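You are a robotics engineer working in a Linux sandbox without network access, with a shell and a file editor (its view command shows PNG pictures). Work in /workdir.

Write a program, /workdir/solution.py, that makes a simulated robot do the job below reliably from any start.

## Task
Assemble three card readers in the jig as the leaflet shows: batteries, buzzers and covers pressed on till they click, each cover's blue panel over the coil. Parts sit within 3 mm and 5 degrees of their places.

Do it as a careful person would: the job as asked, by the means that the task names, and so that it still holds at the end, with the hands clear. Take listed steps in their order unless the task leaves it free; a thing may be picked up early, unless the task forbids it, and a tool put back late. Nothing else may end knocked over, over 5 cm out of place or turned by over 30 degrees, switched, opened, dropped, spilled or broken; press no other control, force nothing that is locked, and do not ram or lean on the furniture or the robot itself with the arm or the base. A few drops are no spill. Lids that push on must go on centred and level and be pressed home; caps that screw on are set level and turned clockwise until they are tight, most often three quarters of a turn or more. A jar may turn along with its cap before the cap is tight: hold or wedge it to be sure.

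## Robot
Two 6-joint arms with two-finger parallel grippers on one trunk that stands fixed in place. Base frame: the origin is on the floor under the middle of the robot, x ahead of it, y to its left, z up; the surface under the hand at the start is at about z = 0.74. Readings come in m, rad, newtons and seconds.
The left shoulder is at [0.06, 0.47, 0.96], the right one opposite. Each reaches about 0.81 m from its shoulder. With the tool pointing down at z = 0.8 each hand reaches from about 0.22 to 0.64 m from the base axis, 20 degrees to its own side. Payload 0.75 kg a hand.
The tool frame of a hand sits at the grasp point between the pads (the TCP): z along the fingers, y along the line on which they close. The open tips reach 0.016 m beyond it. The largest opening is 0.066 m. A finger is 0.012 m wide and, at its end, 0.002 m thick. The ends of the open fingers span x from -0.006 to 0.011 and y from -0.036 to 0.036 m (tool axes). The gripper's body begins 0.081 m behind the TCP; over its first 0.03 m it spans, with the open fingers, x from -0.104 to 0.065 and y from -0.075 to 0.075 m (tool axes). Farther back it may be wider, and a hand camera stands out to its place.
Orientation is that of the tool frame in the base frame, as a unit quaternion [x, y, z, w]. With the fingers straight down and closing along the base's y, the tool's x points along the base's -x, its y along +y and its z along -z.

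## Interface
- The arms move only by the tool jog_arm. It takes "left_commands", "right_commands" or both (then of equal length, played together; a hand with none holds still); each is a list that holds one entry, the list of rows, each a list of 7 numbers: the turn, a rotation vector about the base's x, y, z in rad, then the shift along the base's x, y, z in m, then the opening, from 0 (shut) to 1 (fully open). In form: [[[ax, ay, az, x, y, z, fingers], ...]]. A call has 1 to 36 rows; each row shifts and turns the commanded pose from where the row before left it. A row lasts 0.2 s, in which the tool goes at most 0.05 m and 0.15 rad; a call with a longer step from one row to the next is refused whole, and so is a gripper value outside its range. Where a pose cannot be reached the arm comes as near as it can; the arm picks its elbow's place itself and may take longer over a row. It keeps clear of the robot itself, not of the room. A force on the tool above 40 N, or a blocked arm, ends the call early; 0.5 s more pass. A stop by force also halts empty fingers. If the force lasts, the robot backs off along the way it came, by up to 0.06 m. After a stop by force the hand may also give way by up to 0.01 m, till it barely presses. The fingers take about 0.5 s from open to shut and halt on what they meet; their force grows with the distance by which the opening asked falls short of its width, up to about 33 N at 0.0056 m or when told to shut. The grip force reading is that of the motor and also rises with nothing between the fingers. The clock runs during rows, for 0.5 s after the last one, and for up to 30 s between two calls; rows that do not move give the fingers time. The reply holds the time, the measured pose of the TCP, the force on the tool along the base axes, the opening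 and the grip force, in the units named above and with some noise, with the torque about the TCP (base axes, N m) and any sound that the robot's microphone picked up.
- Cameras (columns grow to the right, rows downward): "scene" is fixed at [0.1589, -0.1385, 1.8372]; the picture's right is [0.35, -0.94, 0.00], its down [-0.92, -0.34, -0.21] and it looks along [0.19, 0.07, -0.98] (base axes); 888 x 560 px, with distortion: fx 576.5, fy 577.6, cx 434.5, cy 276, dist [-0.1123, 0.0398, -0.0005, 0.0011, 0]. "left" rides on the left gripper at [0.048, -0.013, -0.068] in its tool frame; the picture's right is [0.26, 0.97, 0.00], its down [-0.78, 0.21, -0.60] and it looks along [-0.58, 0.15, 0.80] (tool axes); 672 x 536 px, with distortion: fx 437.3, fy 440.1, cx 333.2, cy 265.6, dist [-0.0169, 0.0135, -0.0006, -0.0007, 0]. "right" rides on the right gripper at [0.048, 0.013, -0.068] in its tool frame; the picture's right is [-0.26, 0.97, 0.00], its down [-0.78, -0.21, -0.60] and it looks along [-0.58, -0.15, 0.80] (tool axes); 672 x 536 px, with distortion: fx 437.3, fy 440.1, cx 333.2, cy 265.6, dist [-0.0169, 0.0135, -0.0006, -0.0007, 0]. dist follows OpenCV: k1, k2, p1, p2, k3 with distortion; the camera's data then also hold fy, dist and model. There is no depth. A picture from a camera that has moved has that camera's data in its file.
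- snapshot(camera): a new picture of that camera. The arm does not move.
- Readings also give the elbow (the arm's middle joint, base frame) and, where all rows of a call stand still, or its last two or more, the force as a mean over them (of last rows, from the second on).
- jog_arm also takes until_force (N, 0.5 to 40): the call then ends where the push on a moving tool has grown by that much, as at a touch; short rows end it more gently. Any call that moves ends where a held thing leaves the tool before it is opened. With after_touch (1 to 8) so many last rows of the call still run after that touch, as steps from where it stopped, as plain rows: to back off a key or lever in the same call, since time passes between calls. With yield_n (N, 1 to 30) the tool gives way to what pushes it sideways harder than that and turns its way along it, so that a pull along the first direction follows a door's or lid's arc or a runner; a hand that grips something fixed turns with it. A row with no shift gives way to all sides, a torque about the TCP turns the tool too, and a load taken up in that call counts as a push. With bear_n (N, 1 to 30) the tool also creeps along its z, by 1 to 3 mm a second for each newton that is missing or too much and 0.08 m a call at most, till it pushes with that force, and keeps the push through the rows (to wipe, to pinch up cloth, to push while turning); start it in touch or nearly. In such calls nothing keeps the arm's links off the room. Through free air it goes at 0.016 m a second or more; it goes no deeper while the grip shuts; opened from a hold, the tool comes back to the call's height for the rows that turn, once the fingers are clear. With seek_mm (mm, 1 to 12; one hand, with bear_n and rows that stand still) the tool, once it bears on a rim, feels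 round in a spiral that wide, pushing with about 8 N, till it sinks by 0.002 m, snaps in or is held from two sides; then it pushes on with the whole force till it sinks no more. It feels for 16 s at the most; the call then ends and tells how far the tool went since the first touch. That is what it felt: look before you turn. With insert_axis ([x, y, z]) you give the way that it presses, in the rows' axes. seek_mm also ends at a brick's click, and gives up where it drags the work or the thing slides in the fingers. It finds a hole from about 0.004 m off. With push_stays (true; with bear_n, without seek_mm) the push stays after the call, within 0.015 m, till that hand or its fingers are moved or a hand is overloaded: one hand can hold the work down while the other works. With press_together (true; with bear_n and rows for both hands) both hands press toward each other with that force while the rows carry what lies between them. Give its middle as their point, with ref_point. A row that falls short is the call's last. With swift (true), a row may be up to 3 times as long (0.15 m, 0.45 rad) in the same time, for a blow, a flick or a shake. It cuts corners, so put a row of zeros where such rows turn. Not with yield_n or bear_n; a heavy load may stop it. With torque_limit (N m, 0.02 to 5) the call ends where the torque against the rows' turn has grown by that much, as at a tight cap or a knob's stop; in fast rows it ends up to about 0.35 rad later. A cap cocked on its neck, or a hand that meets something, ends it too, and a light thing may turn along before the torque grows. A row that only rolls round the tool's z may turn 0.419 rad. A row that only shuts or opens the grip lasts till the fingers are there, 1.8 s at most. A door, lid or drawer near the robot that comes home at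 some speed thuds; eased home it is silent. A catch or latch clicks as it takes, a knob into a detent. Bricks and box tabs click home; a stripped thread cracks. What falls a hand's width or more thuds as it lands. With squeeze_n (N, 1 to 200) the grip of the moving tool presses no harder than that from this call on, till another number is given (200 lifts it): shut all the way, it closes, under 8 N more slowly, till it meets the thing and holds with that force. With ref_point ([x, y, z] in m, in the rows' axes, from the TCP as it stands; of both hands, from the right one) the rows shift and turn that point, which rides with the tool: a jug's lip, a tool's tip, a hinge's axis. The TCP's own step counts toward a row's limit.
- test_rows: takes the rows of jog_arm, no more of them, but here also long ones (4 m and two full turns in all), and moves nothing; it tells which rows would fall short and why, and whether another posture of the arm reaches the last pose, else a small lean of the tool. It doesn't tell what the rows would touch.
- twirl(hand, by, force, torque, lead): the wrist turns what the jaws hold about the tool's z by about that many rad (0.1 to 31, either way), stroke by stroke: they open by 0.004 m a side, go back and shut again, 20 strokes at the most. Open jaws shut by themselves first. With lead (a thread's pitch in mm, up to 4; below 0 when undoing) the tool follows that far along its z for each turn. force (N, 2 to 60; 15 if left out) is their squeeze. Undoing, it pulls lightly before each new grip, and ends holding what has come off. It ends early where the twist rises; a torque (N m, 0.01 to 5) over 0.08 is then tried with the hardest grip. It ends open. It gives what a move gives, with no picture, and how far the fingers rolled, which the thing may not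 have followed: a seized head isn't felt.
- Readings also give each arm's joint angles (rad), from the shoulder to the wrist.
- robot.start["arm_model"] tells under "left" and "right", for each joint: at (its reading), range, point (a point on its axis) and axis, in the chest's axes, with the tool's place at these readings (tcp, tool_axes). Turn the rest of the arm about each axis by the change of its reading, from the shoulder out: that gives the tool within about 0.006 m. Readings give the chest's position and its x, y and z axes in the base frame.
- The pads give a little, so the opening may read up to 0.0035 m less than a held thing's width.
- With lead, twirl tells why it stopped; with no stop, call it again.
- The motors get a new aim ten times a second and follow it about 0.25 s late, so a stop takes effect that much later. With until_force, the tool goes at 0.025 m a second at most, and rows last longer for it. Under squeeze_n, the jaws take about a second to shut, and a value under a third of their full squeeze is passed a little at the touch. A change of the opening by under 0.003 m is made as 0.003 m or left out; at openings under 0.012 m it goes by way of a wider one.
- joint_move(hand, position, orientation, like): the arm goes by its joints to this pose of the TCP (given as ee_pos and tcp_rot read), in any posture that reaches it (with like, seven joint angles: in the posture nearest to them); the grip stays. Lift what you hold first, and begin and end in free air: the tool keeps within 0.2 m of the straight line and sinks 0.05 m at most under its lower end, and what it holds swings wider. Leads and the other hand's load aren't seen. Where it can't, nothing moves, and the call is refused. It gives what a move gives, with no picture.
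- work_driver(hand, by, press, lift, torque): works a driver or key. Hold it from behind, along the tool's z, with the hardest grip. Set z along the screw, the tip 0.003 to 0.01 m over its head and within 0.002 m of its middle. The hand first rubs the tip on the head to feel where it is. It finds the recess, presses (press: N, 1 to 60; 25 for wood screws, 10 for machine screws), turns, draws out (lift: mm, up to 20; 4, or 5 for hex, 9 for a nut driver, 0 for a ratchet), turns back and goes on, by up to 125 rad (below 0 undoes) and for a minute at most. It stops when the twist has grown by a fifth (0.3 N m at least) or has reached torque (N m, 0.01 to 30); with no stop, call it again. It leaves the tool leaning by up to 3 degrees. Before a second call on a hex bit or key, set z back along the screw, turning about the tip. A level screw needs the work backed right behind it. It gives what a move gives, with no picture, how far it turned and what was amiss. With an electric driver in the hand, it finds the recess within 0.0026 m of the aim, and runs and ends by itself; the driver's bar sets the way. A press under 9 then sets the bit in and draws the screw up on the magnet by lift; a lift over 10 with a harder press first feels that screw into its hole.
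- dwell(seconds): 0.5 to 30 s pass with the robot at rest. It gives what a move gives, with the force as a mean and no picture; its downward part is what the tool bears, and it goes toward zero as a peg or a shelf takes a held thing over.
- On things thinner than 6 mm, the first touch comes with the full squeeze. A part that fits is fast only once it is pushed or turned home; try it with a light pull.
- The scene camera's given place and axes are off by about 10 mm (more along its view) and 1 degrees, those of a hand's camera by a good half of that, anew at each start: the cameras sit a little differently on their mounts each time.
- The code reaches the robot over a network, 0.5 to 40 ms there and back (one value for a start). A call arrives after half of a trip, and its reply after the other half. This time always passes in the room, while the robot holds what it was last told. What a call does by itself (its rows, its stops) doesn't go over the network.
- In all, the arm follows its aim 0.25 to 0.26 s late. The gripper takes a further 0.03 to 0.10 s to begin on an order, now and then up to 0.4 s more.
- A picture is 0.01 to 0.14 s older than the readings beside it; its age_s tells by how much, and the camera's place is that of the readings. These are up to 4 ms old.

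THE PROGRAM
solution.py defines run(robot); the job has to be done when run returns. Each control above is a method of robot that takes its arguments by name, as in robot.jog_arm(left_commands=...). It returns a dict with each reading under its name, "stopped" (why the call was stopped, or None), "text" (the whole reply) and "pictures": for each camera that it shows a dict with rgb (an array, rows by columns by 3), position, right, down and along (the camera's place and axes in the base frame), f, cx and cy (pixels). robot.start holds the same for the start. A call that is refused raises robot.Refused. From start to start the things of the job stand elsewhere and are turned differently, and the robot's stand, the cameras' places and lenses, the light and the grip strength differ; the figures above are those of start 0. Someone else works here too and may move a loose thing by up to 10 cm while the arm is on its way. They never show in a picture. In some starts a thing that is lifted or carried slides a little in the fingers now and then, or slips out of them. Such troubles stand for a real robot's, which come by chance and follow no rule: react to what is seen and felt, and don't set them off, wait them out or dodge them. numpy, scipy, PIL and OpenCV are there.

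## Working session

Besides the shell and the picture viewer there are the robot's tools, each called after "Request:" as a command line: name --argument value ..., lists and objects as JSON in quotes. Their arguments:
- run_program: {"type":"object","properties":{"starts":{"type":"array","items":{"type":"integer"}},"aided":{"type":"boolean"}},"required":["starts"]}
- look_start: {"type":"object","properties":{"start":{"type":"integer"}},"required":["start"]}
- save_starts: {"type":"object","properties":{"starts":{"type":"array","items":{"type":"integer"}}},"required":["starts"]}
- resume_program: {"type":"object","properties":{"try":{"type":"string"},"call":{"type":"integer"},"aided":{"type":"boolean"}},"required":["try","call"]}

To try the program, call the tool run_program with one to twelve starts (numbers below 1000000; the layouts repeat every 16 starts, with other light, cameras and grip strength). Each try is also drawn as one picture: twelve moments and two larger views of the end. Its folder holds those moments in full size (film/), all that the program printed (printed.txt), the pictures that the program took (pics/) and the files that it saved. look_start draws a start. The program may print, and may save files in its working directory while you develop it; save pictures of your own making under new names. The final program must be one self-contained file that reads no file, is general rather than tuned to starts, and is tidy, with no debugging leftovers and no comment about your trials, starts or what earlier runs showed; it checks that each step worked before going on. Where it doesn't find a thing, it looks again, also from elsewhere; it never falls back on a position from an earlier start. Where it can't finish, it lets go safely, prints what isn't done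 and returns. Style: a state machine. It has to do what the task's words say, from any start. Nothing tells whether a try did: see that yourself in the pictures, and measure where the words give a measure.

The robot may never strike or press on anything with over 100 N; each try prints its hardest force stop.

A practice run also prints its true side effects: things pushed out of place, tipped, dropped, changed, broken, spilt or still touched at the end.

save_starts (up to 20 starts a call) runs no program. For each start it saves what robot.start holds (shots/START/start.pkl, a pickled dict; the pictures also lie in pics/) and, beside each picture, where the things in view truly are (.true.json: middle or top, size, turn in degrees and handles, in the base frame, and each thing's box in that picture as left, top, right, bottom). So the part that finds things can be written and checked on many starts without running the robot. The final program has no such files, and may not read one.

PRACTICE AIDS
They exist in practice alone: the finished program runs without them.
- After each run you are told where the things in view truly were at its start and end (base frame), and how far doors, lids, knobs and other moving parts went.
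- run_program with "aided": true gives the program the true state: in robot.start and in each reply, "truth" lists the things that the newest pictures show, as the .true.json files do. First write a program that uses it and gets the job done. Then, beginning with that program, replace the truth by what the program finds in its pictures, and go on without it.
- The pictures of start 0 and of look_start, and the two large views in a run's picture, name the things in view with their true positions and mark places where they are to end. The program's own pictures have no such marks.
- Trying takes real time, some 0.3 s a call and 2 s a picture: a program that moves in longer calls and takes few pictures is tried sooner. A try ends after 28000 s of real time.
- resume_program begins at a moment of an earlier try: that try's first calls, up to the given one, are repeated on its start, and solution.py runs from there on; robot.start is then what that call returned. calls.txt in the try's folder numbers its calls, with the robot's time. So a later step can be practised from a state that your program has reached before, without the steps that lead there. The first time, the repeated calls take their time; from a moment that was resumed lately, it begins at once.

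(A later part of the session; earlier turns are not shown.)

```bash
cd /workdir; export OMP_NUM_THREADS=1 OPENBLAS_NUM_THREADS=1; ./pl 024_start144 | grep -B75 -A30 "^inspect: the board" | cut -c1-150; ./pl 024_start138 | grep -B24 "look #310" | cut -c1-150
```

```text
 look #160 r: jig q0.99 s0, chas q0.76 s0
 line [1.6 1.5 0.9 0.1 -0.1 -0.1]
 lower 1 h0.1 [1.9 1.5 -0.1 0.3 -0.3 -0.1]
 look #164 r: jig q0.90 s0
 line [2.0 0.6 0.9 0.1 -0.2 0.1]
 lower 1 h-1.3 [1.9 1.1 1.3 0.2 -0.3 -0.1]
 line [1.1 1.4 0.3 0.3 -0.1 -0.2]
 lower 1 h-5.4 [2.3 2.1 5.4 0.7 -0.5 -0.0]
 line [1.3 0.5 2.6 0.1 0.0 -0.1]
 lower 1 h-6.3 [1.9 1.7 6.3 0.6 -0.4 -0.1]
 line [1.0 0.5 1.5 0.3 -0.2 -0.2]
 lower 1 h-5.0 [1.1 0.8 5.0 0.4 -0.4 -0.2]
 line [1.1 0.6 1.4 0.3 -0.3 -0.2]
 lower 1 h-5.6 [1.8 1.1 5.6 0.6 -0.6 -0.3]
 lower 5 h1.9 [-0.5 -0.3 -1.7 0.2 -0.1 -0.1]
 line [-0.7 -0.0 -2.2 0.1 0.0 0.0]
[#181 237s] INSPECT 
 look #182 r: jig q0.86 s0, chas q0.76 s0, chas q0.75 s0
 offset [-0.4 0.1 0.1 -0.2 -0.1 0.1]
[#182 237s] APPROACH left boar(370,272) pitch -15 -> nest 0 cost 1.9
 look #185 l: boar q0.99 s6, boar q0.72 s3
[#185 250s] GRIP 
 line [-1.3 1.7 -2.0 0.3 0.3 -0.1]
 lower 3 h0.1 [-0.2 0.3 -0.1 -0.1 -0.3 -0.1]
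 line [0.7 0.8 -1.6 0.5 0.3 -0.2]
 lower 1 h-1.8 [1.0 -1.4 1.8 0.0 -0.4 -0.2]
 line [0.1 0.3 -1.0 0.3 0.5 0.0]
 lower 1 h-1.9 [2.0 -1.4 1.9 -0.3 -0.3 -0.0]
 line [-1.2 0.8 -1.1 0.1 0.3 0.0]
 lower 2 h0.8 [-0.6 0.8 -0.8 0.0 0.0 0.1]
 lower 6 h0.7 [-1.7 1.0 -0.7 -0.3 -0.2 0.3]
 open 0.0 -> 40.9
 line [0.5 -0.1 -1.5 0.2 0.1 -0.0]
 held #207 q0.88 n399 s17 [0.2 1.0 2.3 0.3 -4.1 0.1]
 look #207 l: boar q0.88 s17, boar q0.72 s1
[#207 270s] BRING 
[#208 274s] INSERT 
 look #209 l: jig q0.79 s0, chas q0.53 s6, chas q0.73 s1
 line [-0.5 -0.9 -1.9 0.1 0.2 -0.1]
 lower 3 h0.7 [-0.8 0.6 -0.7 0.3 0.5 -0.2]
 look #215 l: jig q0.77 s0, chas q0.61 s1, chas q0.72 s0
 lower 6 h-0.3 [-3.6 3.7 0.3 0.8 0.8 -0.2]
 line [1.8 -1.4 4.9 -0.1 -0.2 -0.1]
 lower 4 h-0.7 [-0.1 1.2 0.7 0.4 0.4 -0.2]
 lower 9 h7.2 [-3.7 4.7 -7.2 0.9 1.1 0.2]
 look #237 l: jig q0.76 s1, chas q0.55 s6, chas q0.72 s0
 line [0.6 -1.7 1.5 -0.3 -0.2 -0.1]
 look #239 l: jig q0.76 s0, chas q0.61 s0, chas q0.79 s1
 line [-1.6 0.3 -7.6 0.4 0.3 0.0]
 lower 2 h-0.2 [0.4 -1.1 0.2 0.0 0.1 -0.1]
 look #244 l: jig q0.78 s0, chas q0.64 s1, chas q0.71 s0
 line [1.8 -0.7 2.3 0.0 -0.0 -0.0]
 lower 1 h0.6 [0.6 0.6 -0.6 0.3 0.2 0.1]
 lower 16 h5.7 [-8.1 8.5 -5.6 1.7 2.0 -0.1]
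 look #264 l: jig q0.75 s0, chas q0.56 s1, chas q0.76 s1
 line [1.3 -1.2 0.8 -0.1 -0.3 -0.3]
 look #266 l: jig q0.76 s0, chas q0.56 s9, chas q0.75 s1
 line [1.6 -0.2 3.5 0.1 0.0 0.2]
 lower 6 h-0.2 [-0.9 0.4 0.2 0.6 0.4 -0.1]
 look #275 l: jig q0.77 s0, chas q0.60 s3, chas q0.69 s0
 lower 3 h-1.3 [-0.0 2.2 1.3 0.6 0.5 0.1]
 line [2.3 -1.1 4.1 -0.3 -0.1 0.3]
 lower 4 h-0.2 [-0.8 1.5 0.2 0.5 0.3 0.0]
 line [0.7 -0.6 0.9 -0.1 -0.1 0.0]
 lower 5 h-1.3 [-1.4 2.4 1.3 0.4 0.3 -0.2]
 line [0.8 -0.1 -0.3 0.1 0.1 -0.1]
 lower 4 h0.2 [-1.9 1.9 -0.2 0.5 0.4 -0.2]
 line [0.2 -0.2 0.2 0.3 0.2 -0.2]
 lower 4 h0.3 [-0.9 1.2 -0.3 0.5 0.3 -0.3]
 lower 8 h7.0 [-4.1 5.1 -6.9 0.8 0.8 0.0]
 look #309 l: jig q0.77 s0, chas q0.61 s3, chas q0.71 s0
 line [-0.3 0.7 -2.4 0.2 0.2 -0.2]
[#311 358s] INSPECT 
 look #312 l: chas q0.58 s3, boar q0.96 s3, jig q0.81 s1, chas q0.77 s1
 offset [5.1 4.9 5.9 -0.8 -1.4 -0.4]
inspect: the board of reader 1 does not sit in its place
[#312 358s] RECOVER 
 look #314 l: jig q0.80 s0, chas q0.65 s2, chas q0.74 s0, boar q0.96 s0, boar q0.73 s1, batt q0.97 s1
[#314 360s] APPROACH left boar(540,38) pitch 25 -> nest 0 cost 0.8
 look #316 l: leaf q1.00 s2, jig q0.69 s4, boar q0.80 s1
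[#316 368s] GRIP 
 lower 6 h-1.8 [1.1 -0.5 1.8 1.1 0.8 -0.0]
 line [0.4 -1.0 2.8 -0.0 -0.2 -0.1]
 lower 1 h-2.3 [0.8 -1.4 2.3 -0.2 -0.2 -0.1]
 lower 3 h-0.6 [1.8 -1.4 0.6 -0.4 -0.5 -0.3]
 open 0.0 -> 40.8
 line [1.0 -0.4 1.2 -0.3 -0.4 -0.2]
 held #332 q0.74 n565 s1 [-0.0 0.2 -0.1 0.1 0.9 -1.0]
 look #332 l: boar q0.74 s1, leaf q0.95 s0, jig q0.90 s2
[#332 382s] BRING 
[#333 383s] INSERT 
 look #334 l: leaf q1.00 s1, jig q0.90 s1
 line [0.9 -1.9 3.8 -0.4 -0.2 -0.2]
 lower 1 h-0.8 [0.8 -2.1 0.8 -0.5 -0.3 -0.2]
 unseen #338 leaf(679,-16)
 look #338 l: jig q0.93 s0
 line [1.5 -1.3 4.1 -0.2 -0.4 -0.4]
 lower 1 h-0.4 [1.0 -1.0 0.4 -0.2 -0.4 -0.3]
 line [0.9 -0.6 3.1 -0.1 -0.3 -0.2]
 lower 1 h-2.3 [1.0 -1.0 2.3 -0.3 -0.5 -0.2]
 line [0.8 -0.5 3.6 -0.2 -0.4 -0.3]
 lower 1 h-0.9 [1.1 -0.5 0.9 -0.2 -0.4 -0.2]
 lower 8 h0.9 [0.7 -0.6 -0.8 -0.1 -0.3 -0.3]
 line [0.6 -0.5 1.8 -0.1 -0.3 0.0]
[#354 402s] INSPECT 
 look #355 l: chas q0.71 s3, boar q0.88 s0, leaf q1.00 s1, jig q0.72 s2
 line [2.1 -2.0 2.2 -0.2 -0.5 -0.1]
 lower 1 h-3.5 [2.0 -2.7 3.5 -0.4 -0.6 -0.0]
 lower 3 h7.9 [1.0 -1.5 -7.9 -0.3 -0.4 0.1]
 look #286 l: jig q0.97 s0, leaf q1.00 s1, boar q0.83 s0
 line [1.0 -0.8 -0.6 -0.1 -0.2 -0.0]
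 look #288 l: jig q0.88 s0, leaf q1.00 s1, boar q0.87 s0
 line [0.7 -2.9 2.2 -0.3 -0.3 -0.2]
 lower 1 h-1.7 [1.1 -2.7 1.7 -0.4 -0.4 -0.2]
 line [1.5 -2.0 2.5 -0.3 -0.4 -0.0]
 lower 1 h-0.0 [1.2 -1.8 0.0 -0.3 -0.4 0.0]
 look #294 l: jig q0.89 s0, leaf q1.00 s0, boar q0.88 s0
 line [2.1 -3.4 2.5 -0.4 -0.3 -0.3]
 lower 1 h-3.8 [2.3 -3.8 3.8 -0.7 -0.5 -0.3]
 line [2.2 -2.4 3.2 -0.3 -0.3 -0.3]
 lower 1 h-3.4 [2.0 -2.6 3.4 -0.5 -0.5 -0.2]
 line [1.7 -2.3 4.4 -0.4 -0.4 -0.1]
 lower 1 h-2.2 [1.6 -2.6 2.2 -0.6 -0.5 -0.1]
 line [3.3 -3.1 1.8 -0.3 -0.5 0.2]
 lower 1 h-3.6 [2.4 -2.4 3.6 -0.4 -0.6 0.2]
 line [3.1 -3.5 5.4 -0.5 -0.6 -0.3]
 lower 1 h-1.2 [1.5 -1.5 1.2 -0.5 -0.4 -0.1]
 lower 2 h7.3 [1.1 -1.3 -7.5 -0.5 0.1 0.1]
 look #308 l: jig q0.93 s0, leaf q1.00 s1, boar q0.80 s0
 line [1.0 -1.2 0.8 -0.1 -0.3 0.0]
 look #310 l: jig q0.85 s0, leaf q1.00 s0, boar q0.85 s0
```

```bash
cd /workdir; ls dev
```

```text
b1.py
b2.py
base0.py
base1.py
c1.py
c2.py
c3.py
c4.py
cal1.pkl
cal14.pkl
cal6.pkl
ch.pkl
col.py
d1.py
e1.py
e2.py
e3.py
e4.py
e5.py
edge.pkl
f1.py
f2.py
f3.py
f4.py
f5.py
f6.py
fing.pkl
fing2.pkl
j1.py
j2.py
j3.py
k1.py
k2.py
k3.py
k4.py
k5.py
k6.py
k7.py
kin0.py
l1.py
m1.py
m2.py
m3.py
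m4.py
meas_007_start1.pkl
meas_007_start8.pkl
mont.py
mot12.pkl
n1.py
n2.py
n3.py
n4.py
n5.py
p1.py
p2.py
parts.pkl
q1.py
q2.py
q3.py
q4.py
q5.py
q6.py
r1.py
r10.py
r2.py
r3.py
r4.py
r5.py
r6.py
r7.py
r8.py
r9.py
rec.py
rp.py
s1.py
s2.py
s3.py
s4.py
s5.py
sab.py
simarm.py
slides.py
slips.py
st.py
sub.py
t1.py
t5.py
tools.py
trial.py
u1.py
u2.py
u3.py
u4.py
u5.py
u6.py
u7.py
w1.py
x1.py
x2.py
x3.py
x4.py
x5.py
y1.py
z1.py
z10.py
z2.py
z3.py
z4.py
z5.py
z6.py
z7.py
z8.py
z9.py
```

```bash
cd /workdir && ls && wc -l src/*.py
```

```text
build.py
dev
pf
pics
pl
runs
shots
solution.py
src
src_021
src_022
start0
v
   100 src/a_geo.py
   134 src/b_shape.py
    94 src/c_parts.py
   137 src/d_view.py
    60 src/e_kin.py
   137 src/f_find.py
   213 src/g_fit.py
   278 src/h_arm.py
   396 src/i_world.py
   488 src/j_plan.py
   468 src/k_job.py
  2505 total
```

```bash
cd /workdir && cat src/h_arm.py
```

```text
# -------------------------------------------------------------------- arms

WIDEST = 0.066
TIP = np.array([3.5, 0, 16]) * MM

# A sinking arm draws in more finely than it reaches out, so it comes down at this slant from beyond its goal.
SLANT = 0.1

# Per joint: N m/rad; then in rad the reading less the aim in a forward turn, the play that friction leaves from there
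# to a backward turn, without load and what the arm's weight adds, and how far the readings may be off.
STIFFNESS = np.array([43.0, 265.0, 227.0, 10.0, 37.0, 10.0])
LAG = np.array([-2.5, 5.5, 0, -2.5, -4.5, -2]) * 1e-3
PLAY = np.array([4.5, 1.5, 15, 4.5, 6.5, 3.5]) * 1e-3
PLAY_BY_WEIGHT = np.array([0, 36, 0, 0, 0, 0]) * 1e-3
OFFSET_SPREAD = np.array([25, 10, 12, 60, 25, 25]) * 1e-3
MOUNT_SPREAD = spread_of(3, 0.2)
OFFSET_DRIFT = np.array([0.4, 0.4, 0.6, 0.8, 0.8, 0.8]) * 1e-3

# The joints whose torque shows how much of their play is open: the torque in a forward turn, and rad per N m.
FELT = [1, 2, 4]
FORWARD_TORQUE = np.array([-0.3, -0.8, -0.2])
TORQUE_BY_WEIGHT = np.array([-1.2, 0, 0])
GIVE = np.array([7.5, 8.8, 17]) * 1e-3

NUDGES = np.stack(np.meshgrid(*[np.arange(-14, 15) * 0.5 * MM] * 3), -1).reshape(-1, 3)
NUDGES = NUDGES[NUDGES[:, 2] < -0.7 * MM]


def weight_share(joints):
    """How much of its greatest torque the arm's weight puts on the shoulder."""
    return max(0.2, 0.62 * np.sin(joints[1] + UPPER_BEND) + 0.38 * np.sin(joints[1] + joints[2]))


def play_at(joints):
    return PLAY + PLAY_BY_WEIGHT * weight_share(joints)


def aim_for(joints, change):
    """The aim that brings the joints to rest here, against weight and friction, when they come by this change."""
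    return joints - LAG - play_at(joints) * np.clip(0.5 - change / 0.0016, 0, 1)


class Trouble(Exception):
    """A step did not work out."""


class Arm:
    """One arm with its camera. Its value in the belief is what the true joint angles differ from the readings."""

    def __init__(self, robot, name, belief):
        self.robot, self.name, self.belief = robot, name, belief
        self.side = 1 if name == 'left' else -1
        start = robot.start
        self.kinematics = Kinematics(np.add(start['arm_model'][name]['point'][1], start['chest position']))
        self.value, self.mount = np.zeros(6), Body(belief, frame(self.kinematics.shoulder), MOUNT_SPREAD)
        self.forget_errors()
        self.read(start)
        self.camera = Body(belief, View(start['pictures'][name]).given, spread_of((5, 5, 10), 0.5), self)
        self.aim, self.sent, self.slack, self.grip, self.still = self.joints, self.joints, PLAY / 2, 1.0, 2
        self.held, self.hold_picture, self.clicked = None, None, False
        self.bench_colour, self.calibrated, self.parked, self.in_step = None, False, False, False

    def forget_errors(self):
        self.value = np.zeros(6)
        self.belief.reset(self, OFFSET_SPREAD)
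        self.mount.put(frame(self.kinematics.shoulder), MOUNT_SPREAD)

    def read(self, reply):
        """Takes the joints from a reply, sharpened by its finer reading of the tool's pose, and their torques."""
        self.width, self.squeeze = reply[f'{self.name}_gripper_width'], reply[f'{self.name}_grip_force']
        joints = np.array(reply[f'{self.name}_joint angles'])[JOINT_SLOTS] * JOINT_SIGNS[self.name]
        told = frame(reply[f'{self.name}_ee_pos'], Rotation.from_quat(reply[f'{self.name}_tcp_rot']).as_matrix())
        weights = np.repeat([6.0, 0.5], 3)
        rates = self.kinematics.jacobian(joints) * weights[:, None]
        error = pose_error(self.kinematics.tool(joints), told) * weights
        self.joints = joints + np.linalg.solve(rates.T @ rates + np.eye(6), rates.T @ error)
        rates, force = self.kinematics.jacobian(joints), reply[f'{self.name}_force']
        self.load = norm(force)
        torque = reply[f'{self.name}_torque'] - np.linalg.lstsq(rates[3:, 3:].T, rates[:3, 3:].T @ force, 0.05)[0]
        self.torques = (rates.T @ np.r_[force, torque])[FELT] - FORWARD_TORQUE - TORQUE_BY_WEIGHT * weight_share(joints)

    @property
    def borne(self):
        """The force with which something holds the sinking tool up."""
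        wrist = self.kinematics.links(self.joints)[1][3]
        return -self.torques[0] / norm((wrist - self.kinematics.shoulder)[:2])

    @property
    def outward(self):
        return rot_z(self.joints[0])[:, 0]

    @property
    def misplacement(self):
        return self.mount.value @ frame(-self.kinematics.shoulder)

    def tool(self, joints):
        return self.misplacement @ self.kinematics.tool(joints + self.value)

    def solve(self, poses):
        return self.kinematics.solve(inv(self.misplacement) @ poses) - self.value

    @property
    def pose(self):
        return self.tool(self.joints)

    def jacobian(self, point):
        return self.kinematics.jacobian(self.joints + self.value, point)

    def links(self, pose):
        rates = self.jacobian(pose[:3, 3])
        return [(self, np.vstack([pose[:3, :3].T @ rates[:3], pose[:3, :3].T @ rates[3:]]))] + self.mount.links(pose)

    def reaches(self, poses, slack=0.0):
        joints = self.solve(poses)
        return ((joints > JOINT_LOW - slack) & (joints < JOINT_HIGH + slack)).all(-1)

    def error(self, goal, point):
        """The shift of a point that rides with the tool, and the turn, that are left to a pose of the tool."""
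        return pose_error(self.pose @ frame(point), goal @ frame(point))

    def order(self, control, **arguments):
        """Calls the robot, and notes how far each aim must go forward before its joint follows."""
        before = self.joints
        try:
            reply = control(**arguments)
        except self.robot.Refused as refusal:
            self.in_step = False
            raise Trouble(f'the {self.name} arm refused a move: {refusal}')
        self.read(reply)
        self.clicked |= 'snap' in str(reply.get('heard'))
        moved, play = self.joints - before, play_at(self.joints)
        reckoned = np.clip(self.slack + moved - (self.aim - self.sent), 0, play)
        self.slack, self.sent = np.where(np.abs(moved) > 0.0008 + play / 10, play * (moved < 0), reckoned), self.aim
        self.slack[FELT] += np.where(np.abs(moved[FELT]) > 0.006, 0.2, 0.6) * (GIVE * self.torques - self.slack[FELT])
        self.slack = np.clip(self.slack, 0, play)
        self.belief.loosen(self, OFFSET_DRIFT * min(1.0, norm(moved)) ** 0.5)
        if reply['stopped'] or 'out of reach' in reply['text']:
            self.in_step = False
            raise Trouble(f'the {self.name} arm was stopped: {reply["stopped"] or "out of reach"}')

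    def jog(self, rows, rest=0):
        """Plays rows of turn and shift, then waits `rest` rows."""
        self.still, rows = rest + (0 if rows else self.still), rows + [np.zeros(6)] * rest
        for first in range(0, len(rows), 36):
            commands = [[[*map(float, row), self.grip] for row in rows[first:first + 36]]]
            self.order(self.robot.jog_arm, **{f'{self.name}_commands': commands})

    def sync(self):
        """Makes the robot's commanded pose known again, in free air."""
        self.aim, self.still = aim_for(np.clip(self.joints, JOINT_LOW, JOINT_HIGH), np.zeros(6)), 0
        pose = self.kinematics.tool(self.aim)
        self.order(self.robot.joint_move, hand=self.name, position=pose[:3, 3].tolist(),
                   orientation=Rotation.from_matrix(pose[:3, :3]).as_quat().tolist(),
                   like=np.insert(self.aim * JOINT_SIGNS[self.name], 2, 0).tolist())
        self.in_step = True

    def send(self, aims, rest=0, stride=0.04):
        """Moves the aim through these joint angles."""
        rows = []
        for aim in aims:
            aim = np.clip(aim, AIM_LOW, AIM_HIGH)
            whole = pose_error(self.kinematics.tool(self.aim), self.kinematics.tool(aim))
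            count = int(max(norm(whole[:3]) / stride, norm(whole[3:]) / 0.13, np.abs(aim - self.aim).max() / 0.12)) + 1
            while True:
                poses = [self.kinematics.tool(joints) for joints in np.linspace(self.aim, aim, count + 1)]
                steps = np.array([np.roll(pose_error(a, b), 3) for a, b in zip(poses, poses[1:])])
                if norm(steps[:, :3]).max() < 0.145 and norm(steps[:, 3:]).max() < 0.047:
                    break
                count += 1 + count // 8
            rows, self.aim = rows + list(steps), aim
        self.jog(rows, rest)

    def follow(self, path, rest=1, stride=0.04):
        """Goes through a list of joint angles."""
        changes = np.diff([self.joints, *path], axis=0)
        self.send([aim_for(joints, change) for joints, change in zip(path, changes)], rest, stride)

    def line(self, *goals, rest=1):
        """Goes straight through poses close by, to within some millimetres."""
        poses = [self.pose]
        for goal in goals:
            start = poses[-1]
            error = pose_error(start, goal)
            shares = np.linspace(0, 1, int(norm(error[:3]) / 0.012) + 2)[1:]
            poses += [frame(start[:3, 3] + k * error[:3], spin(k * error[3:]) @ start[:3, :3]) for k in shares]
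        self.follow(list(self.solve(np.array(poses[1:]))), rest, stride=0.02)

    def slide(self, shift):
        """Shifts the aim without a turn, which the robot follows more finely than any other move."""
        self.aim = self.kinematics.solve(shifted(self.kinematics.tool(self.aim), shift))
        self.jog([np.r_[0, 0, 0, shift]])

    def nudge(self, error, point, room):
        """Makes the one small downward slide that undoes most of an error, given the joints that friction holds.

        The tool may sink by `room`. Shoulder and elbow are kept ready to go on, for taking up play turns the hand."""
        changes = NUDGES @ np.linalg.inv(self.kinematics.jacobian(self.aim))[:, :3].T
        turns = np.clip(0, changes - self.slack, changes - self.slack + play_at(self.joints))
        moves, slack = turns @ self.jacobian(carry(self.pose, point)).T, self.slack - changes + turns
        misses = (error * [1, 1, 1, 0.5, 0.5, 0.5] - moves) * [1, 1, 0.45, 0.02, 0.02, 0.05]
        costs = np.c_[misses, np.maximum(-moves[:, 2] - room, 0), slack[:, 1:3] * [0.06, 0.035], 0.04 * changes]
        barred = ((self.aim + changes < AIM_LOW) | (self.aim + changes > AIM_HIGH)).any(1)
        if barred.all():
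            raise Trouble(f'the {self.name} arm cannot sink any further')
        self.slide(NUDGES[np.argmin(norm(costs) + barred)])

    def lower(self, goal, point, stride, meet=0.0, way=UP):
        """Sinks in small steps to a pose, or till the tool rests on something. Returns the height left.

        It steers a point that rides with the tool onto the line `way` over the pose, to meet it at that height."""
        stalls, error = 0, self.error(goal, point)
        for _ in range(30):
            height = -error[2]
            if height < 0.8 * MM:
                break
            drop = np.clip(height / 2, np.clip(height, 1.2 * MM, 2 * MM), stride)
            error[:2] += (height - drop) * way[:2]
            outward = error[:3] @ self.outward
            wanted = np.clip(outward + SLANT * max(height - drop - meet, 0), -0.45 * drop, 0.3 * drop)
            error[:3] += (wanted - outward) * self.outward
            error *= not stalls
            error[2] = -drop
            self.nudge(error, point, min(height, 1.5 * stride) + 0.4 * MM)
            error = self.error(goal, point)
            stalls = stalls + 1 if height + error[2] < 0.3 * drop and self.borne > 1.5 else 0
            if stalls >= 2 or self.borne > 5:
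                self.slide(np.clip(self.borne - 1, 1.2, 6) * MM * UP)
                break
        return -error[2]

    def line_up(self, goal, point, tolerance, lead=4 * MM):
        """Comes down to `lead` over a pose in free air, on course to bring a point of the tool this close to it.

        It starts anew from above when it is off course, or when the elbow has too much play open to steer."""
        way = UP + SLANT * self.outward
        for attempt in range(5):
            error, allowed = self.error(goal, point), tolerance * (1 + attempt / 5)
            height = -error[2]
            astray = abs(error[:3] @ self.outward + SLANT * height) > allowed + 0.14 * max(height, 0)
            astray |= attempt == 0 and self.slack[2] > 0.009
            if astray or norm(error[3:] * [0.025, 0.025, 0.055]) > allowed or not MM < height < lead + 18 * MM:
                start = shifted(goal, (lead + 4 * MM) * way)
                self.line(shifted(start, 11 * MM * way), start)
            elif height < lead + MM and norm(error[:2]) < allowed + 1.5 * MM:
                break
            if self.lower(shifted(goal, min(lead, -self.error(goal, point)[2] - MM) * way), point, 5 * MM) > 1.5 * MM:
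                break

    def lean(self, joints, point, force):
        """Pushes with a point of the tool, which rests on something at these joint angles.

        The shoulder works against its friction; the other joints are left where theirs holds them best."""
        torque = self.kinematics.jacobian(joints + self.value, carry(self.pose, point))[:3].T @ force
        self.send([aim_for(joints, np.eye(6)[1] * torque * 0.002) + torque / STIFFNESS], rest=1, stride=0.006)

    def push_home(self, point, forces):
        """Pushes down harder and harder till a snap is heard, and then eases off.

        A small part tips under a push that drifts, so each drift is met with a force the other way."""
        joints, start, aside = self.joints, carry(self.pose, point), np.zeros(3)
        for force in forces:
            self.lean(joints, point, aside - force * UP)
            drift = carry(self.pose, point) - start
            if self.clicked or self.load > 33 or norm(drift) > 5 * MM:
                break
            aside[:2] = np.clip(aside[:2] - 0.6 * drift[:2] / MM, -3, 3)
        self.lean(joints, point, np.zeros(3))

    def open(self, width):
        grip = float(np.clip(width / WIDEST, 0, 1))
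        if grip != self.grip:
            self.grip = grip
            self.jog([], rest=1)
        for _ in range(2):
            if grip > 0 and abs(self.width - grip * WIDEST) > 2.5 * MM:
                self.jog([], rest=2)
```

```bash
cd /workdir && sed -n 1,420p src/k_job.py
```

```text
# ----------------------------------------------------------------- the job

CLICKING = ('battery', 'buzzer', 'cover')
SEAT_PLACES = {'board': (0, 22, 12.2), 'battery': (-12.5, -30.1, 8.9), 'buzzer': (12.5, -32.05, 8.9),
               'cover': (0, 0, 8.9)}
RIMS = {'chassis': 6 * MM, 'board': 5.8 * MM, 'battery': 5 * MM, 'buzzer': 5.2 * MM, 'cover': 9.1 * MM}
PRESS_FORCES = {'chassis': (6,), 'board': (6,), 'battery': (4, 7, 10, 13, 16, 2, 8, 12, 16),
                'buzzer': (4, 7, 10, 13, 16, 2, 8, 12, 16), 'cover': (7, 12, 16, 20, 24)}
MOST_PRESSES, MOST_SEARCHES, MOST_TROUBLES = 3, 5, 25


class Seat:
    """The place of one part: a nest of the jig, or a place in that nest's chassis."""

    def __init__(self, world, kind, nest, chassis=None):
        self.world, self.kind, self.nest, self.chassis = world, kind, nest, chassis
        place = SEAT_PLACES[kind] if chassis else ((nest - 1) * NEST_PITCH, 0, PAD_TOP)
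        self.place, self.part, self.done = frame(np.array(place) * MM), None, False
        self.presses, self.misses = 0, 0

    def __str__(self):
        return f'the {self.kind} of reader {self.nest + 1}'

    @property
    def base(self):
        return self.chassis.part if self.chassis else self.world.jig

    @property
    def pose(self):
        return self.base.pose @ self.place

    def like(self, pose):
        """Of the poses at which a part sits here, the one nearest to this pose."""
        yaw = yaw_of(inv(self.pose) @ pose)
        return self.pose @ frame(rotation=rot_z(yaw - wrap(yaw, 2 * np.pi / SYMMETRY[self.kind])))

    def offset(self, pose):
        """How far a part at this pose is from its place: sideways, in height, in tilt and in turn."""
        six = six_of(inv(self.like(pose)) @ pose)
        return norm(six[:2]), six[2], norm(six[3:5]), abs(six[5]) * (self.kind != 'buzzer')

    def takes(self, pose):
        """Whether a part at this pose needs no more than a push."""
        side, _, tilt, turn = self.offset(pose)
        return side < 2.5 * MM and turn < 4.5 * DEG and tilt < 45 * DEG


class Job:
    """The state machine. Each state is a method that returns the next one."""

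    def __init__(self, robot):
        self.robot, self.world = robot, World(robot)
        self.planner = Planner(self.world)
        nests = [Seat(self.world, 'chassis', nest) for nest in range(READERS)]
        self.seats = nests + [Seat(self.world, kind, nest.nest, nest) for kind in ORDER[1:] for nest in nests]
        self.move, self.searches, self.troubles = None, 0, 0

    def run(self):
        state = self.take_bearings
        while state:
            try:
                state = state()
            except (Trouble, ValueError, cv2.error) as trouble:
                print(f'{state.__name__}: {trouble}')
                self.troubles += 1
                if state == self.abandon:
                    state = self.report
                else:
                    state = self.recover if self.troubles < MOST_TROUBLES + 3 else self.abandon

    # Getting about

    def go(self, arm, goal):
        if not arm.in_step:
            arm.sync()
        arm.parked = False
        arm.follow(self.planner.route(arm, goal), rest=2)

    def park(self, arm):
        if not arm.parked:
            self.go(arm, frame([0.28, 0.47 * arm.side, 0.97], hand_down()))
            arm.parked = True

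    def travel(self, arm, goal):
        for other in self.world.arms:
            if other is not arm:
                self.park(other)
        self.go(arm, goal)

    def rise(self, arm, height=HOVER):
        arm.line(shifted(arm.pose, height * UP), rest=2)

    def look_out(self, arms, weights):
        arm, pose = self.planner.lookout(arms, weights)
        arm.grip = 1.0
        self.travel(arm, pose)
        return self.world.look(arm)

    def look_round(self):
        self.look_out(self.world.arms, self.world.unseen).review().discover()

    def look_closely(self, arm, part):
        arm.grip = 1.0
        tool = self.planner.press_tool(arm, part)[0]
        poses = [shifted(tool, (1 - share) * HOVER * UP) @ frame(share * np.array([0.008, 0, -HOVER - 0.005]))
                 for share in (1, 0.5, 0)]
        self.travel(arm, next((pose for pose in poses if arm.reaches(pose)), poses[-1]))
        return self.world.look(arm)

    def look_holding(self, place):
        """Checks the held part and the things round a place."""
        arm = self.move.arm
        if arm.width < self.move.grasp.width / 2:
            raise Trouble(f'the {arm.held.kind} left the fingers')
        sight = self.world.look(arm)
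        if not sight.check_hold():
            raise Trouble(f'the {arm.held.kind} has turned in the fingers')
        return sight.review(place[:3, 3], 0.08)

    def check_bearings(self, seen):
        if not seen & {self.world.jig, self.move.seat.base}:
            self.world.oriented = False
            raise Trouble(f'the place for {self.move.seat} does not show')

    def let_go(self, pose, spread, parent=None):
        arm = self.move.arm
        arm.open(self.planner.release_opening(arm, self.move.grasp.width))
        for _ in range(2):
            if arm.squeeze > 1.5:
                arm.open(arm.width + 5 * MM)
        arm.held.put(pose, spread, parent)
        arm.held = None
        self.rise(arm)

    def touch(self, arm, part):
        """Sets the shut fingertips on top of a part. Returns the point of the tool that touches."""
        tool, point = self.planner.press_tool(arm, part)
        if tool is None:
            raise Trouble(f'no room to press on the {part.kind}')
        arm.grip = 0.0
        self.travel(arm, shifted(tool, 20 * MM * UP))
        arm.open(0)
        arm.line_up(tool, point, MM, 5 * MM)
        arm.lower(shifted(tool, -5 * MM * UP), point, 2 * MM, 5 * MM)
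        return point

    # States

    def take_bearings(self):
        """A part can be mistaken for its neighbour, so each arm finds the jig before it looks at any."""
        world = self.world
        world.start_anew()
        for arm in world.arms[::-1]:
            for _ in range(5):
                sight = self.look_out([arm], norm(world.cells - world.jig.pose[:2, 3]) < 0.16)
                if sight.find_jig():
                    break
            else:
                raise Trouble(f'the {arm.name} hand does not find the jig')
            sight.review().discover()
        world.oriented = True
        return self.survey

    def survey(self):
        for number in range(12):
            if number < 4 or self.world.missing():
                self.look_round()
        return self.choose

    def find_leaflet(self):
        """The lines printed on the leaflet look like its edges, so its ends are found from the bare bench."""
        world = self.world
        for end in (1, -1, 1, -1):
            shifts = world.leaflet_shifts()
            if np.ptp(shifts) > 0.045:
                world.wonder(carry(world.behind_jig(shifts.mean()), [0.23 * end, -0.03, 0]), 0.04)
                self.look_round()
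        world.leaflet.put(world.behind_jig(world.leaflet_shifts().mean()), spread_of((12, 14, 0.5), (0.7, 0.2, 3)))
        return self.choose

    def choose(self):
        world, waiting = self.world, [seat for seat in self.seats if not seat.done]
        if not waiting or self.troubles >= MOST_TROUBLES:
            return self.finish
        if not world.oriented:
            return self.take_bearings
        if world.leaflet.doubt > LEAFLET_FOUND:
            return self.find_leaflet
        world.tidy()
        kind = waiting[0].kind
        parts = world.loose(kind)
        for part in parts:
            if part.fallen:
                self.move, part.fallen = Move(0, self.planner.arm_for(part), part), False
                return self.visit if self.move.arm else self.choose
        if not world.missing():
            self.searches = 0
        elif self.searches < MOST_SEARCHES or not parts:
            return self.search
        astray = [part for part in parts if part.pose[2, 3] > TABLE_Z + FOAM_HEIGHT + 4 * MM or not part.level]
        self.move = self.planner.next_move(astray or parts, [seat for seat in waiting if seat.kind == kind])
        if self.move is None:
            self.look_round()
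            raise Trouble(f'no way to bring a {kind} to its place')
        if self.move.grasp is None:
            return self.drag
        return self.preview if self.move.seat and kind in LARGE else self.approach

    def search(self):
        self.searches += 1
        self.troubles += self.searches > MOST_SEARCHES
        self.look_round()
        return self.choose

    def visit(self):
        """Takes a close look at a part that fell. One that lies in an open seat is inspected there."""
        arm, place = self.move.arm, self.move.part.middle
        self.troubles += 0.25
        sight = self.look_closely(arm, self.move.part)
        part = self.move.part = sight.reconsider(self.move.part)
        sight.discover(place, 0.13)
        if part is None or norm(part.middle - place) > 0.04:
            return self.choose
        part.fallen = False
        for seat in self.seats:
            if seat.kind == part.kind and not seat.done and seat.takes(part.pose):
                self.move.seat, seat.part, seat.presses, arm.clicked = seat, part, 0, False
                part.put(part.pose, spread_of(1, 2), seat.base)
                return self.inspect
        return self.choose

    def drag(self):
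        arm, part, expected = self.move.arm, self.move.part, self.move.part.middle
        self.troubles += 1
        if part not in self.look_closely(arm, part).review(expected, 0.1).seen:
            return self.choose
        point = self.touch(arm, part)
        start, shift = arm.pose, (self.move.spot[:3, 3] - part.pose[:3, 3]) * [1, 1, 0]
        for share in np.linspace(0, 1, 6):
            arm.lean(arm.solve(shifted(start, share * shift)), point, -3 * UP)
        self.world.forget(part)
        self.rise(arm)
        arm.open(WIDEST)
        self.world.look(arm).discover(expected, 0.15)
        return self.choose

    def preview(self):
        """A large part in the hand hides its seat, so the empty hand looks there first."""
        arm, part, grasp, seat = self.move.arm, self.move.part, self.move.grasp, self.move.seat
        tool = self.planner.seat_tool(arm, seat, grasp.held, grasp.width, [part])
        if tool is None:
            raise Trouble(f'something is in the way of {seat}')
        arm.grip = 1.0
        self.travel(arm, shifted(tool, HOVER * UP))
        self.check_bearings(self.world.look(arm).review(seat.pose[:3, 3], 0.08).seen)
        return self.approach if part in self.world.things else self.choose

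    def approach(self):
        arm, part, grasp = self.move.arm, self.move.part, self.move.grasp
        arm.grip = min(1.0, (grasp.width + 12 * MM) / WIDEST)
        self.travel(arm, shifted(self.move.tool, HOVER * UP))
        expected = part.middle
        sight = self.world.look(arm).review(expected, 0.1)
        if part not in sight.seen and part in self.world.things:
            self.world.forget(part)
        sight.discover(expected, 0.13)
        if part not in sight.seen:
            self.troubles += 0.5
            return self.choose
        opening = self.planner.grip_opening(self.move.tool, grasp.width, part, TIGHT)
        if opening is None or not arm.reaches(self.move.tool, 0.05):
            self.troubles += 0.25
            return self.choose
        arm.open(opening)
        return self.grip

    def grip(self):
        arm, part, grasp = self.move.arm, self.move.part, self.move.grasp
        tips = carry(self.move.tool, finger_points(grasp.width))[:, 2].min()
        top = min(part.shape.heights(part.pose).max() - tips, HOVER - 12 * MM)
        across = (part.pose @ self.move.turn @ grasp.held)[:3, 1]
        way = (UP - across[2] * across) / (1 - across[2] ** 2)
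        part.failures += 1
        arm.line_up(shifted(self.move.tool, top * way), TIP, 2 * MM, 6 * MM)
        if not self.world.look(arm).measure(part, on_bench(part.pose, NUDGED)):
            raise Trouble(f'the {part.kind} is not under the hand')
        arm.line_up(shifted(self.move.tool, top * way), TIP, MM)
        if arm.lower(self.move.tool, TIP, 4 * MM, top / 2, way) > 2.5 * MM:
            raise Trouble(f'the fingers do not get down beside the {part.kind}')
        arm.open(0)
        if not -4.5 * MM < arm.width - grasp.width < 2 * MM:
            raise Trouble(f'the fingers did not close on the {part.kind}')
        hold = frame((inv(arm.pose) @ part.pose)[:3, 3] * [1, 0, 1], inv(self.move.turn @ grasp.held)[:3, :3])
        part.put(arm.pose @ hold, between_fingers(hold, GRIPPED), arm)
        part.failures -= 1
        arm.held, arm.hold_picture = part, None
        self.rise(arm)
        self.look_holding(part.pose)
        return self.bring

    def bring(self):
        move = self.move
        arm, hold, width = move.arm, inv(move.part.value), move.grasp.width
        if move.seat:
            tool = self.planner.seat_tool(arm, move.seat, hold, width)
        else:
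            tool = self.planner.best_tool(arm, move.part.kind, move.spot @ move.rest, hold,
                                          lambda tool: self.planner.opening(tool, width, [move.part]))
        if tool is None or self.troubles >= MOST_TROUBLES:
            return self.put_aside
        move.lie = move.seat and inv(move.seat.pose) @ tool @ move.part.value
        self.travel(arm, shifted(tool, HOVER * UP))
        return self.insert if move.seat else self.set_down

    def put_aside(self):
        move = self.move
        move.part.failures += 1
        self.troubles += 0.5
        move.seat, move.spot = None, self.planner.spot_for(move.arm, move.grasp.width, move.rest)
        if move.spot is None:
            move.rest = move.part.shape.resting(move.part.pose[:3, :3])
            move.spot = self.planner.spot_for(move.arm, move.grasp.width, move.rest)
        if move.spot is None:
            raise Trouble(f'no room for the {move.part.kind} on the bench')
        self.travel(move.arm, shifted(move.spot @ move.rest @ inv(move.part.value), HOVER * UP))
        return self.set_down

    def set_down(self):
        arm, part, spot = self.move.arm, self.move.part, self.move.spot @ self.move.rest
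        self.look_holding(spot).discover(spot[:3, 3], 0.13)
        tool = self.planner.best_tool(arm, part.kind, spot, inv(part.value),
                                      lambda tool: self.planner.opening(tool, self.move.grasp.width, [part]))
        if tool is None or self.planner.gap(carry(spot, hull_points(part.shape))) < 2 * MM:
            return self.put_aside
        point = part.value[:3, 3]
        arm.line_up(tool, point, 2 * MM, 5 * MM)
        if arm.lower(shifted(tool, -2 * MM * UP), point, 2 * MM) > 9 * MM:
            self.world.bare[norm(self.world.cells - spot[:2, 3]) < part.shape.radius] = False
            self.rise(arm)
            return self.put_aside
        lying = frame([*part.pose[:2, 3], TABLE_Z], rot_z(yaw_of(part.pose)))
        self.let_go(lying, spread_of((3, 3, 0.3), (0.2, 0.2, 4)))
        if tilt_of(spot) > 5 * DEG:
            self.world.forget(part)
        self.world.look(arm).review(lying[:3, 3], 0.1).discover_fallen(part.kind)
        return self.choose

    def insert(self):
        arm, part, seat = self.move.arm, self.move.part, self.move.seat
        rim, lie, width, arm.clicked = RIMS[part.kind], self.move.lie, self.move.grasp.width, False

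        def goal(height):
            return shifted(seat.pose @ lie @ inv(part.value), height * UP)

        for _ in range(3):
            seen = set()
            for tolerance, lead in ((1.5 * MM, 6.5 * MM), (0.6 * MM, 4 * MM)):
                seen |= self.look_holding(seat.pose).seen
                if not arm.reaches(goal(0), 0.015) or not self.planner.fits_seat(goal(0), width, (), -MM):
                    self.troubles += 0.25
                    return self.bring
                arm.line_up(goal(rim), part.value[:3, 3], tolerance, lead)
            if part.kind not in LARGE:
                self.check_bearings(seen)
            if arm.lower(goal(-1.5 * MM), part.value[:3, 3], 2 * MM, rim + 1.5 * MM) < 4.6 * MM:
                if part.kind in ('battery', 'buzzer'):
                    arm.push_home(part.value[:3, 3], (7, 11, 14, 17))
                break
            self.look_holding(seat.pose)
            side, height, _, _ = seat.offset(part.pose)
            if side < 2.5 * MM and height - lie[2, 3] < 3.2 * MM:
                break
            seat.misses += 1
            if seat.misses % 3:
                self.rise(arm, 12 * MM)
        seat.part, seat.presses = part, 0
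        self.let_go(seat.like(part.pose), spread_of(1.5, 2.5), seat.base)
        self.world.belief.loosen(seat.base, spread_of((0.3, 0.3, 0.1), (0.1, 0.1, 0.3)) * (seat.chassis is not None))
        return self.inspect

    def inspect(self):
        arm, seat = self.move.arm, self.move.seat
        part = seat.part
        for attempt in range(3):
            sight = self.world.look(arm)
            sight.measure(seat.base)
            if sight.measure(part, spread_of(5, 10)) or arm.clicked:
                break
            self.go(arm, shifted(arm.pose @ frame([-0.015, 0.02 * (-1) ** attempt, 0]), 0.02 * UP))
        else:
            seat.part = None
            self.world.forget(part)
            raise Trouble(f'{seat} does not show in its place')
        sight.review(seat.pose[:3, 3], 0.08)
        (_, height, tilt, _), near = seat.offset(part.pose), seat.takes(part.pose)
        if arm.clicked if part.kind in CLICKING else near and height < 1.8 * MM and tilt < 4 * DEG:
            seat.done = True
            return self.choose
        if near and seat.presses < MOST_PRESSES:
            return self.press
        seat.part = None
        part.put(part.pose, spread_of(1, 2))
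        raise Trouble(f'{seat} does not sit in its place')

    def press(self):
        arm, seat = self.move.arm, self.move.seat
        part, arm.clicked = seat.part, False
        seat.presses += 1
        point = self.touch(arm, part)
        if carry(inv(seat.pose) @ arm.pose, point)[2] < PRESS_POINTS[part.kind][2] * MM + 4.5 * MM:
            arm.push_home(point, PRESS_FORCES[part.kind])
        self.rise(arm)
        if arm.clicked:
            part.put(seat.like(part.pose), spread_of(0.5, 0.5), seat.base)
        else:
            self.world.belief.loosen(part, spread_of(1.5, 2.5))
        arm.open(WIDEST)
        return self.inspect
```

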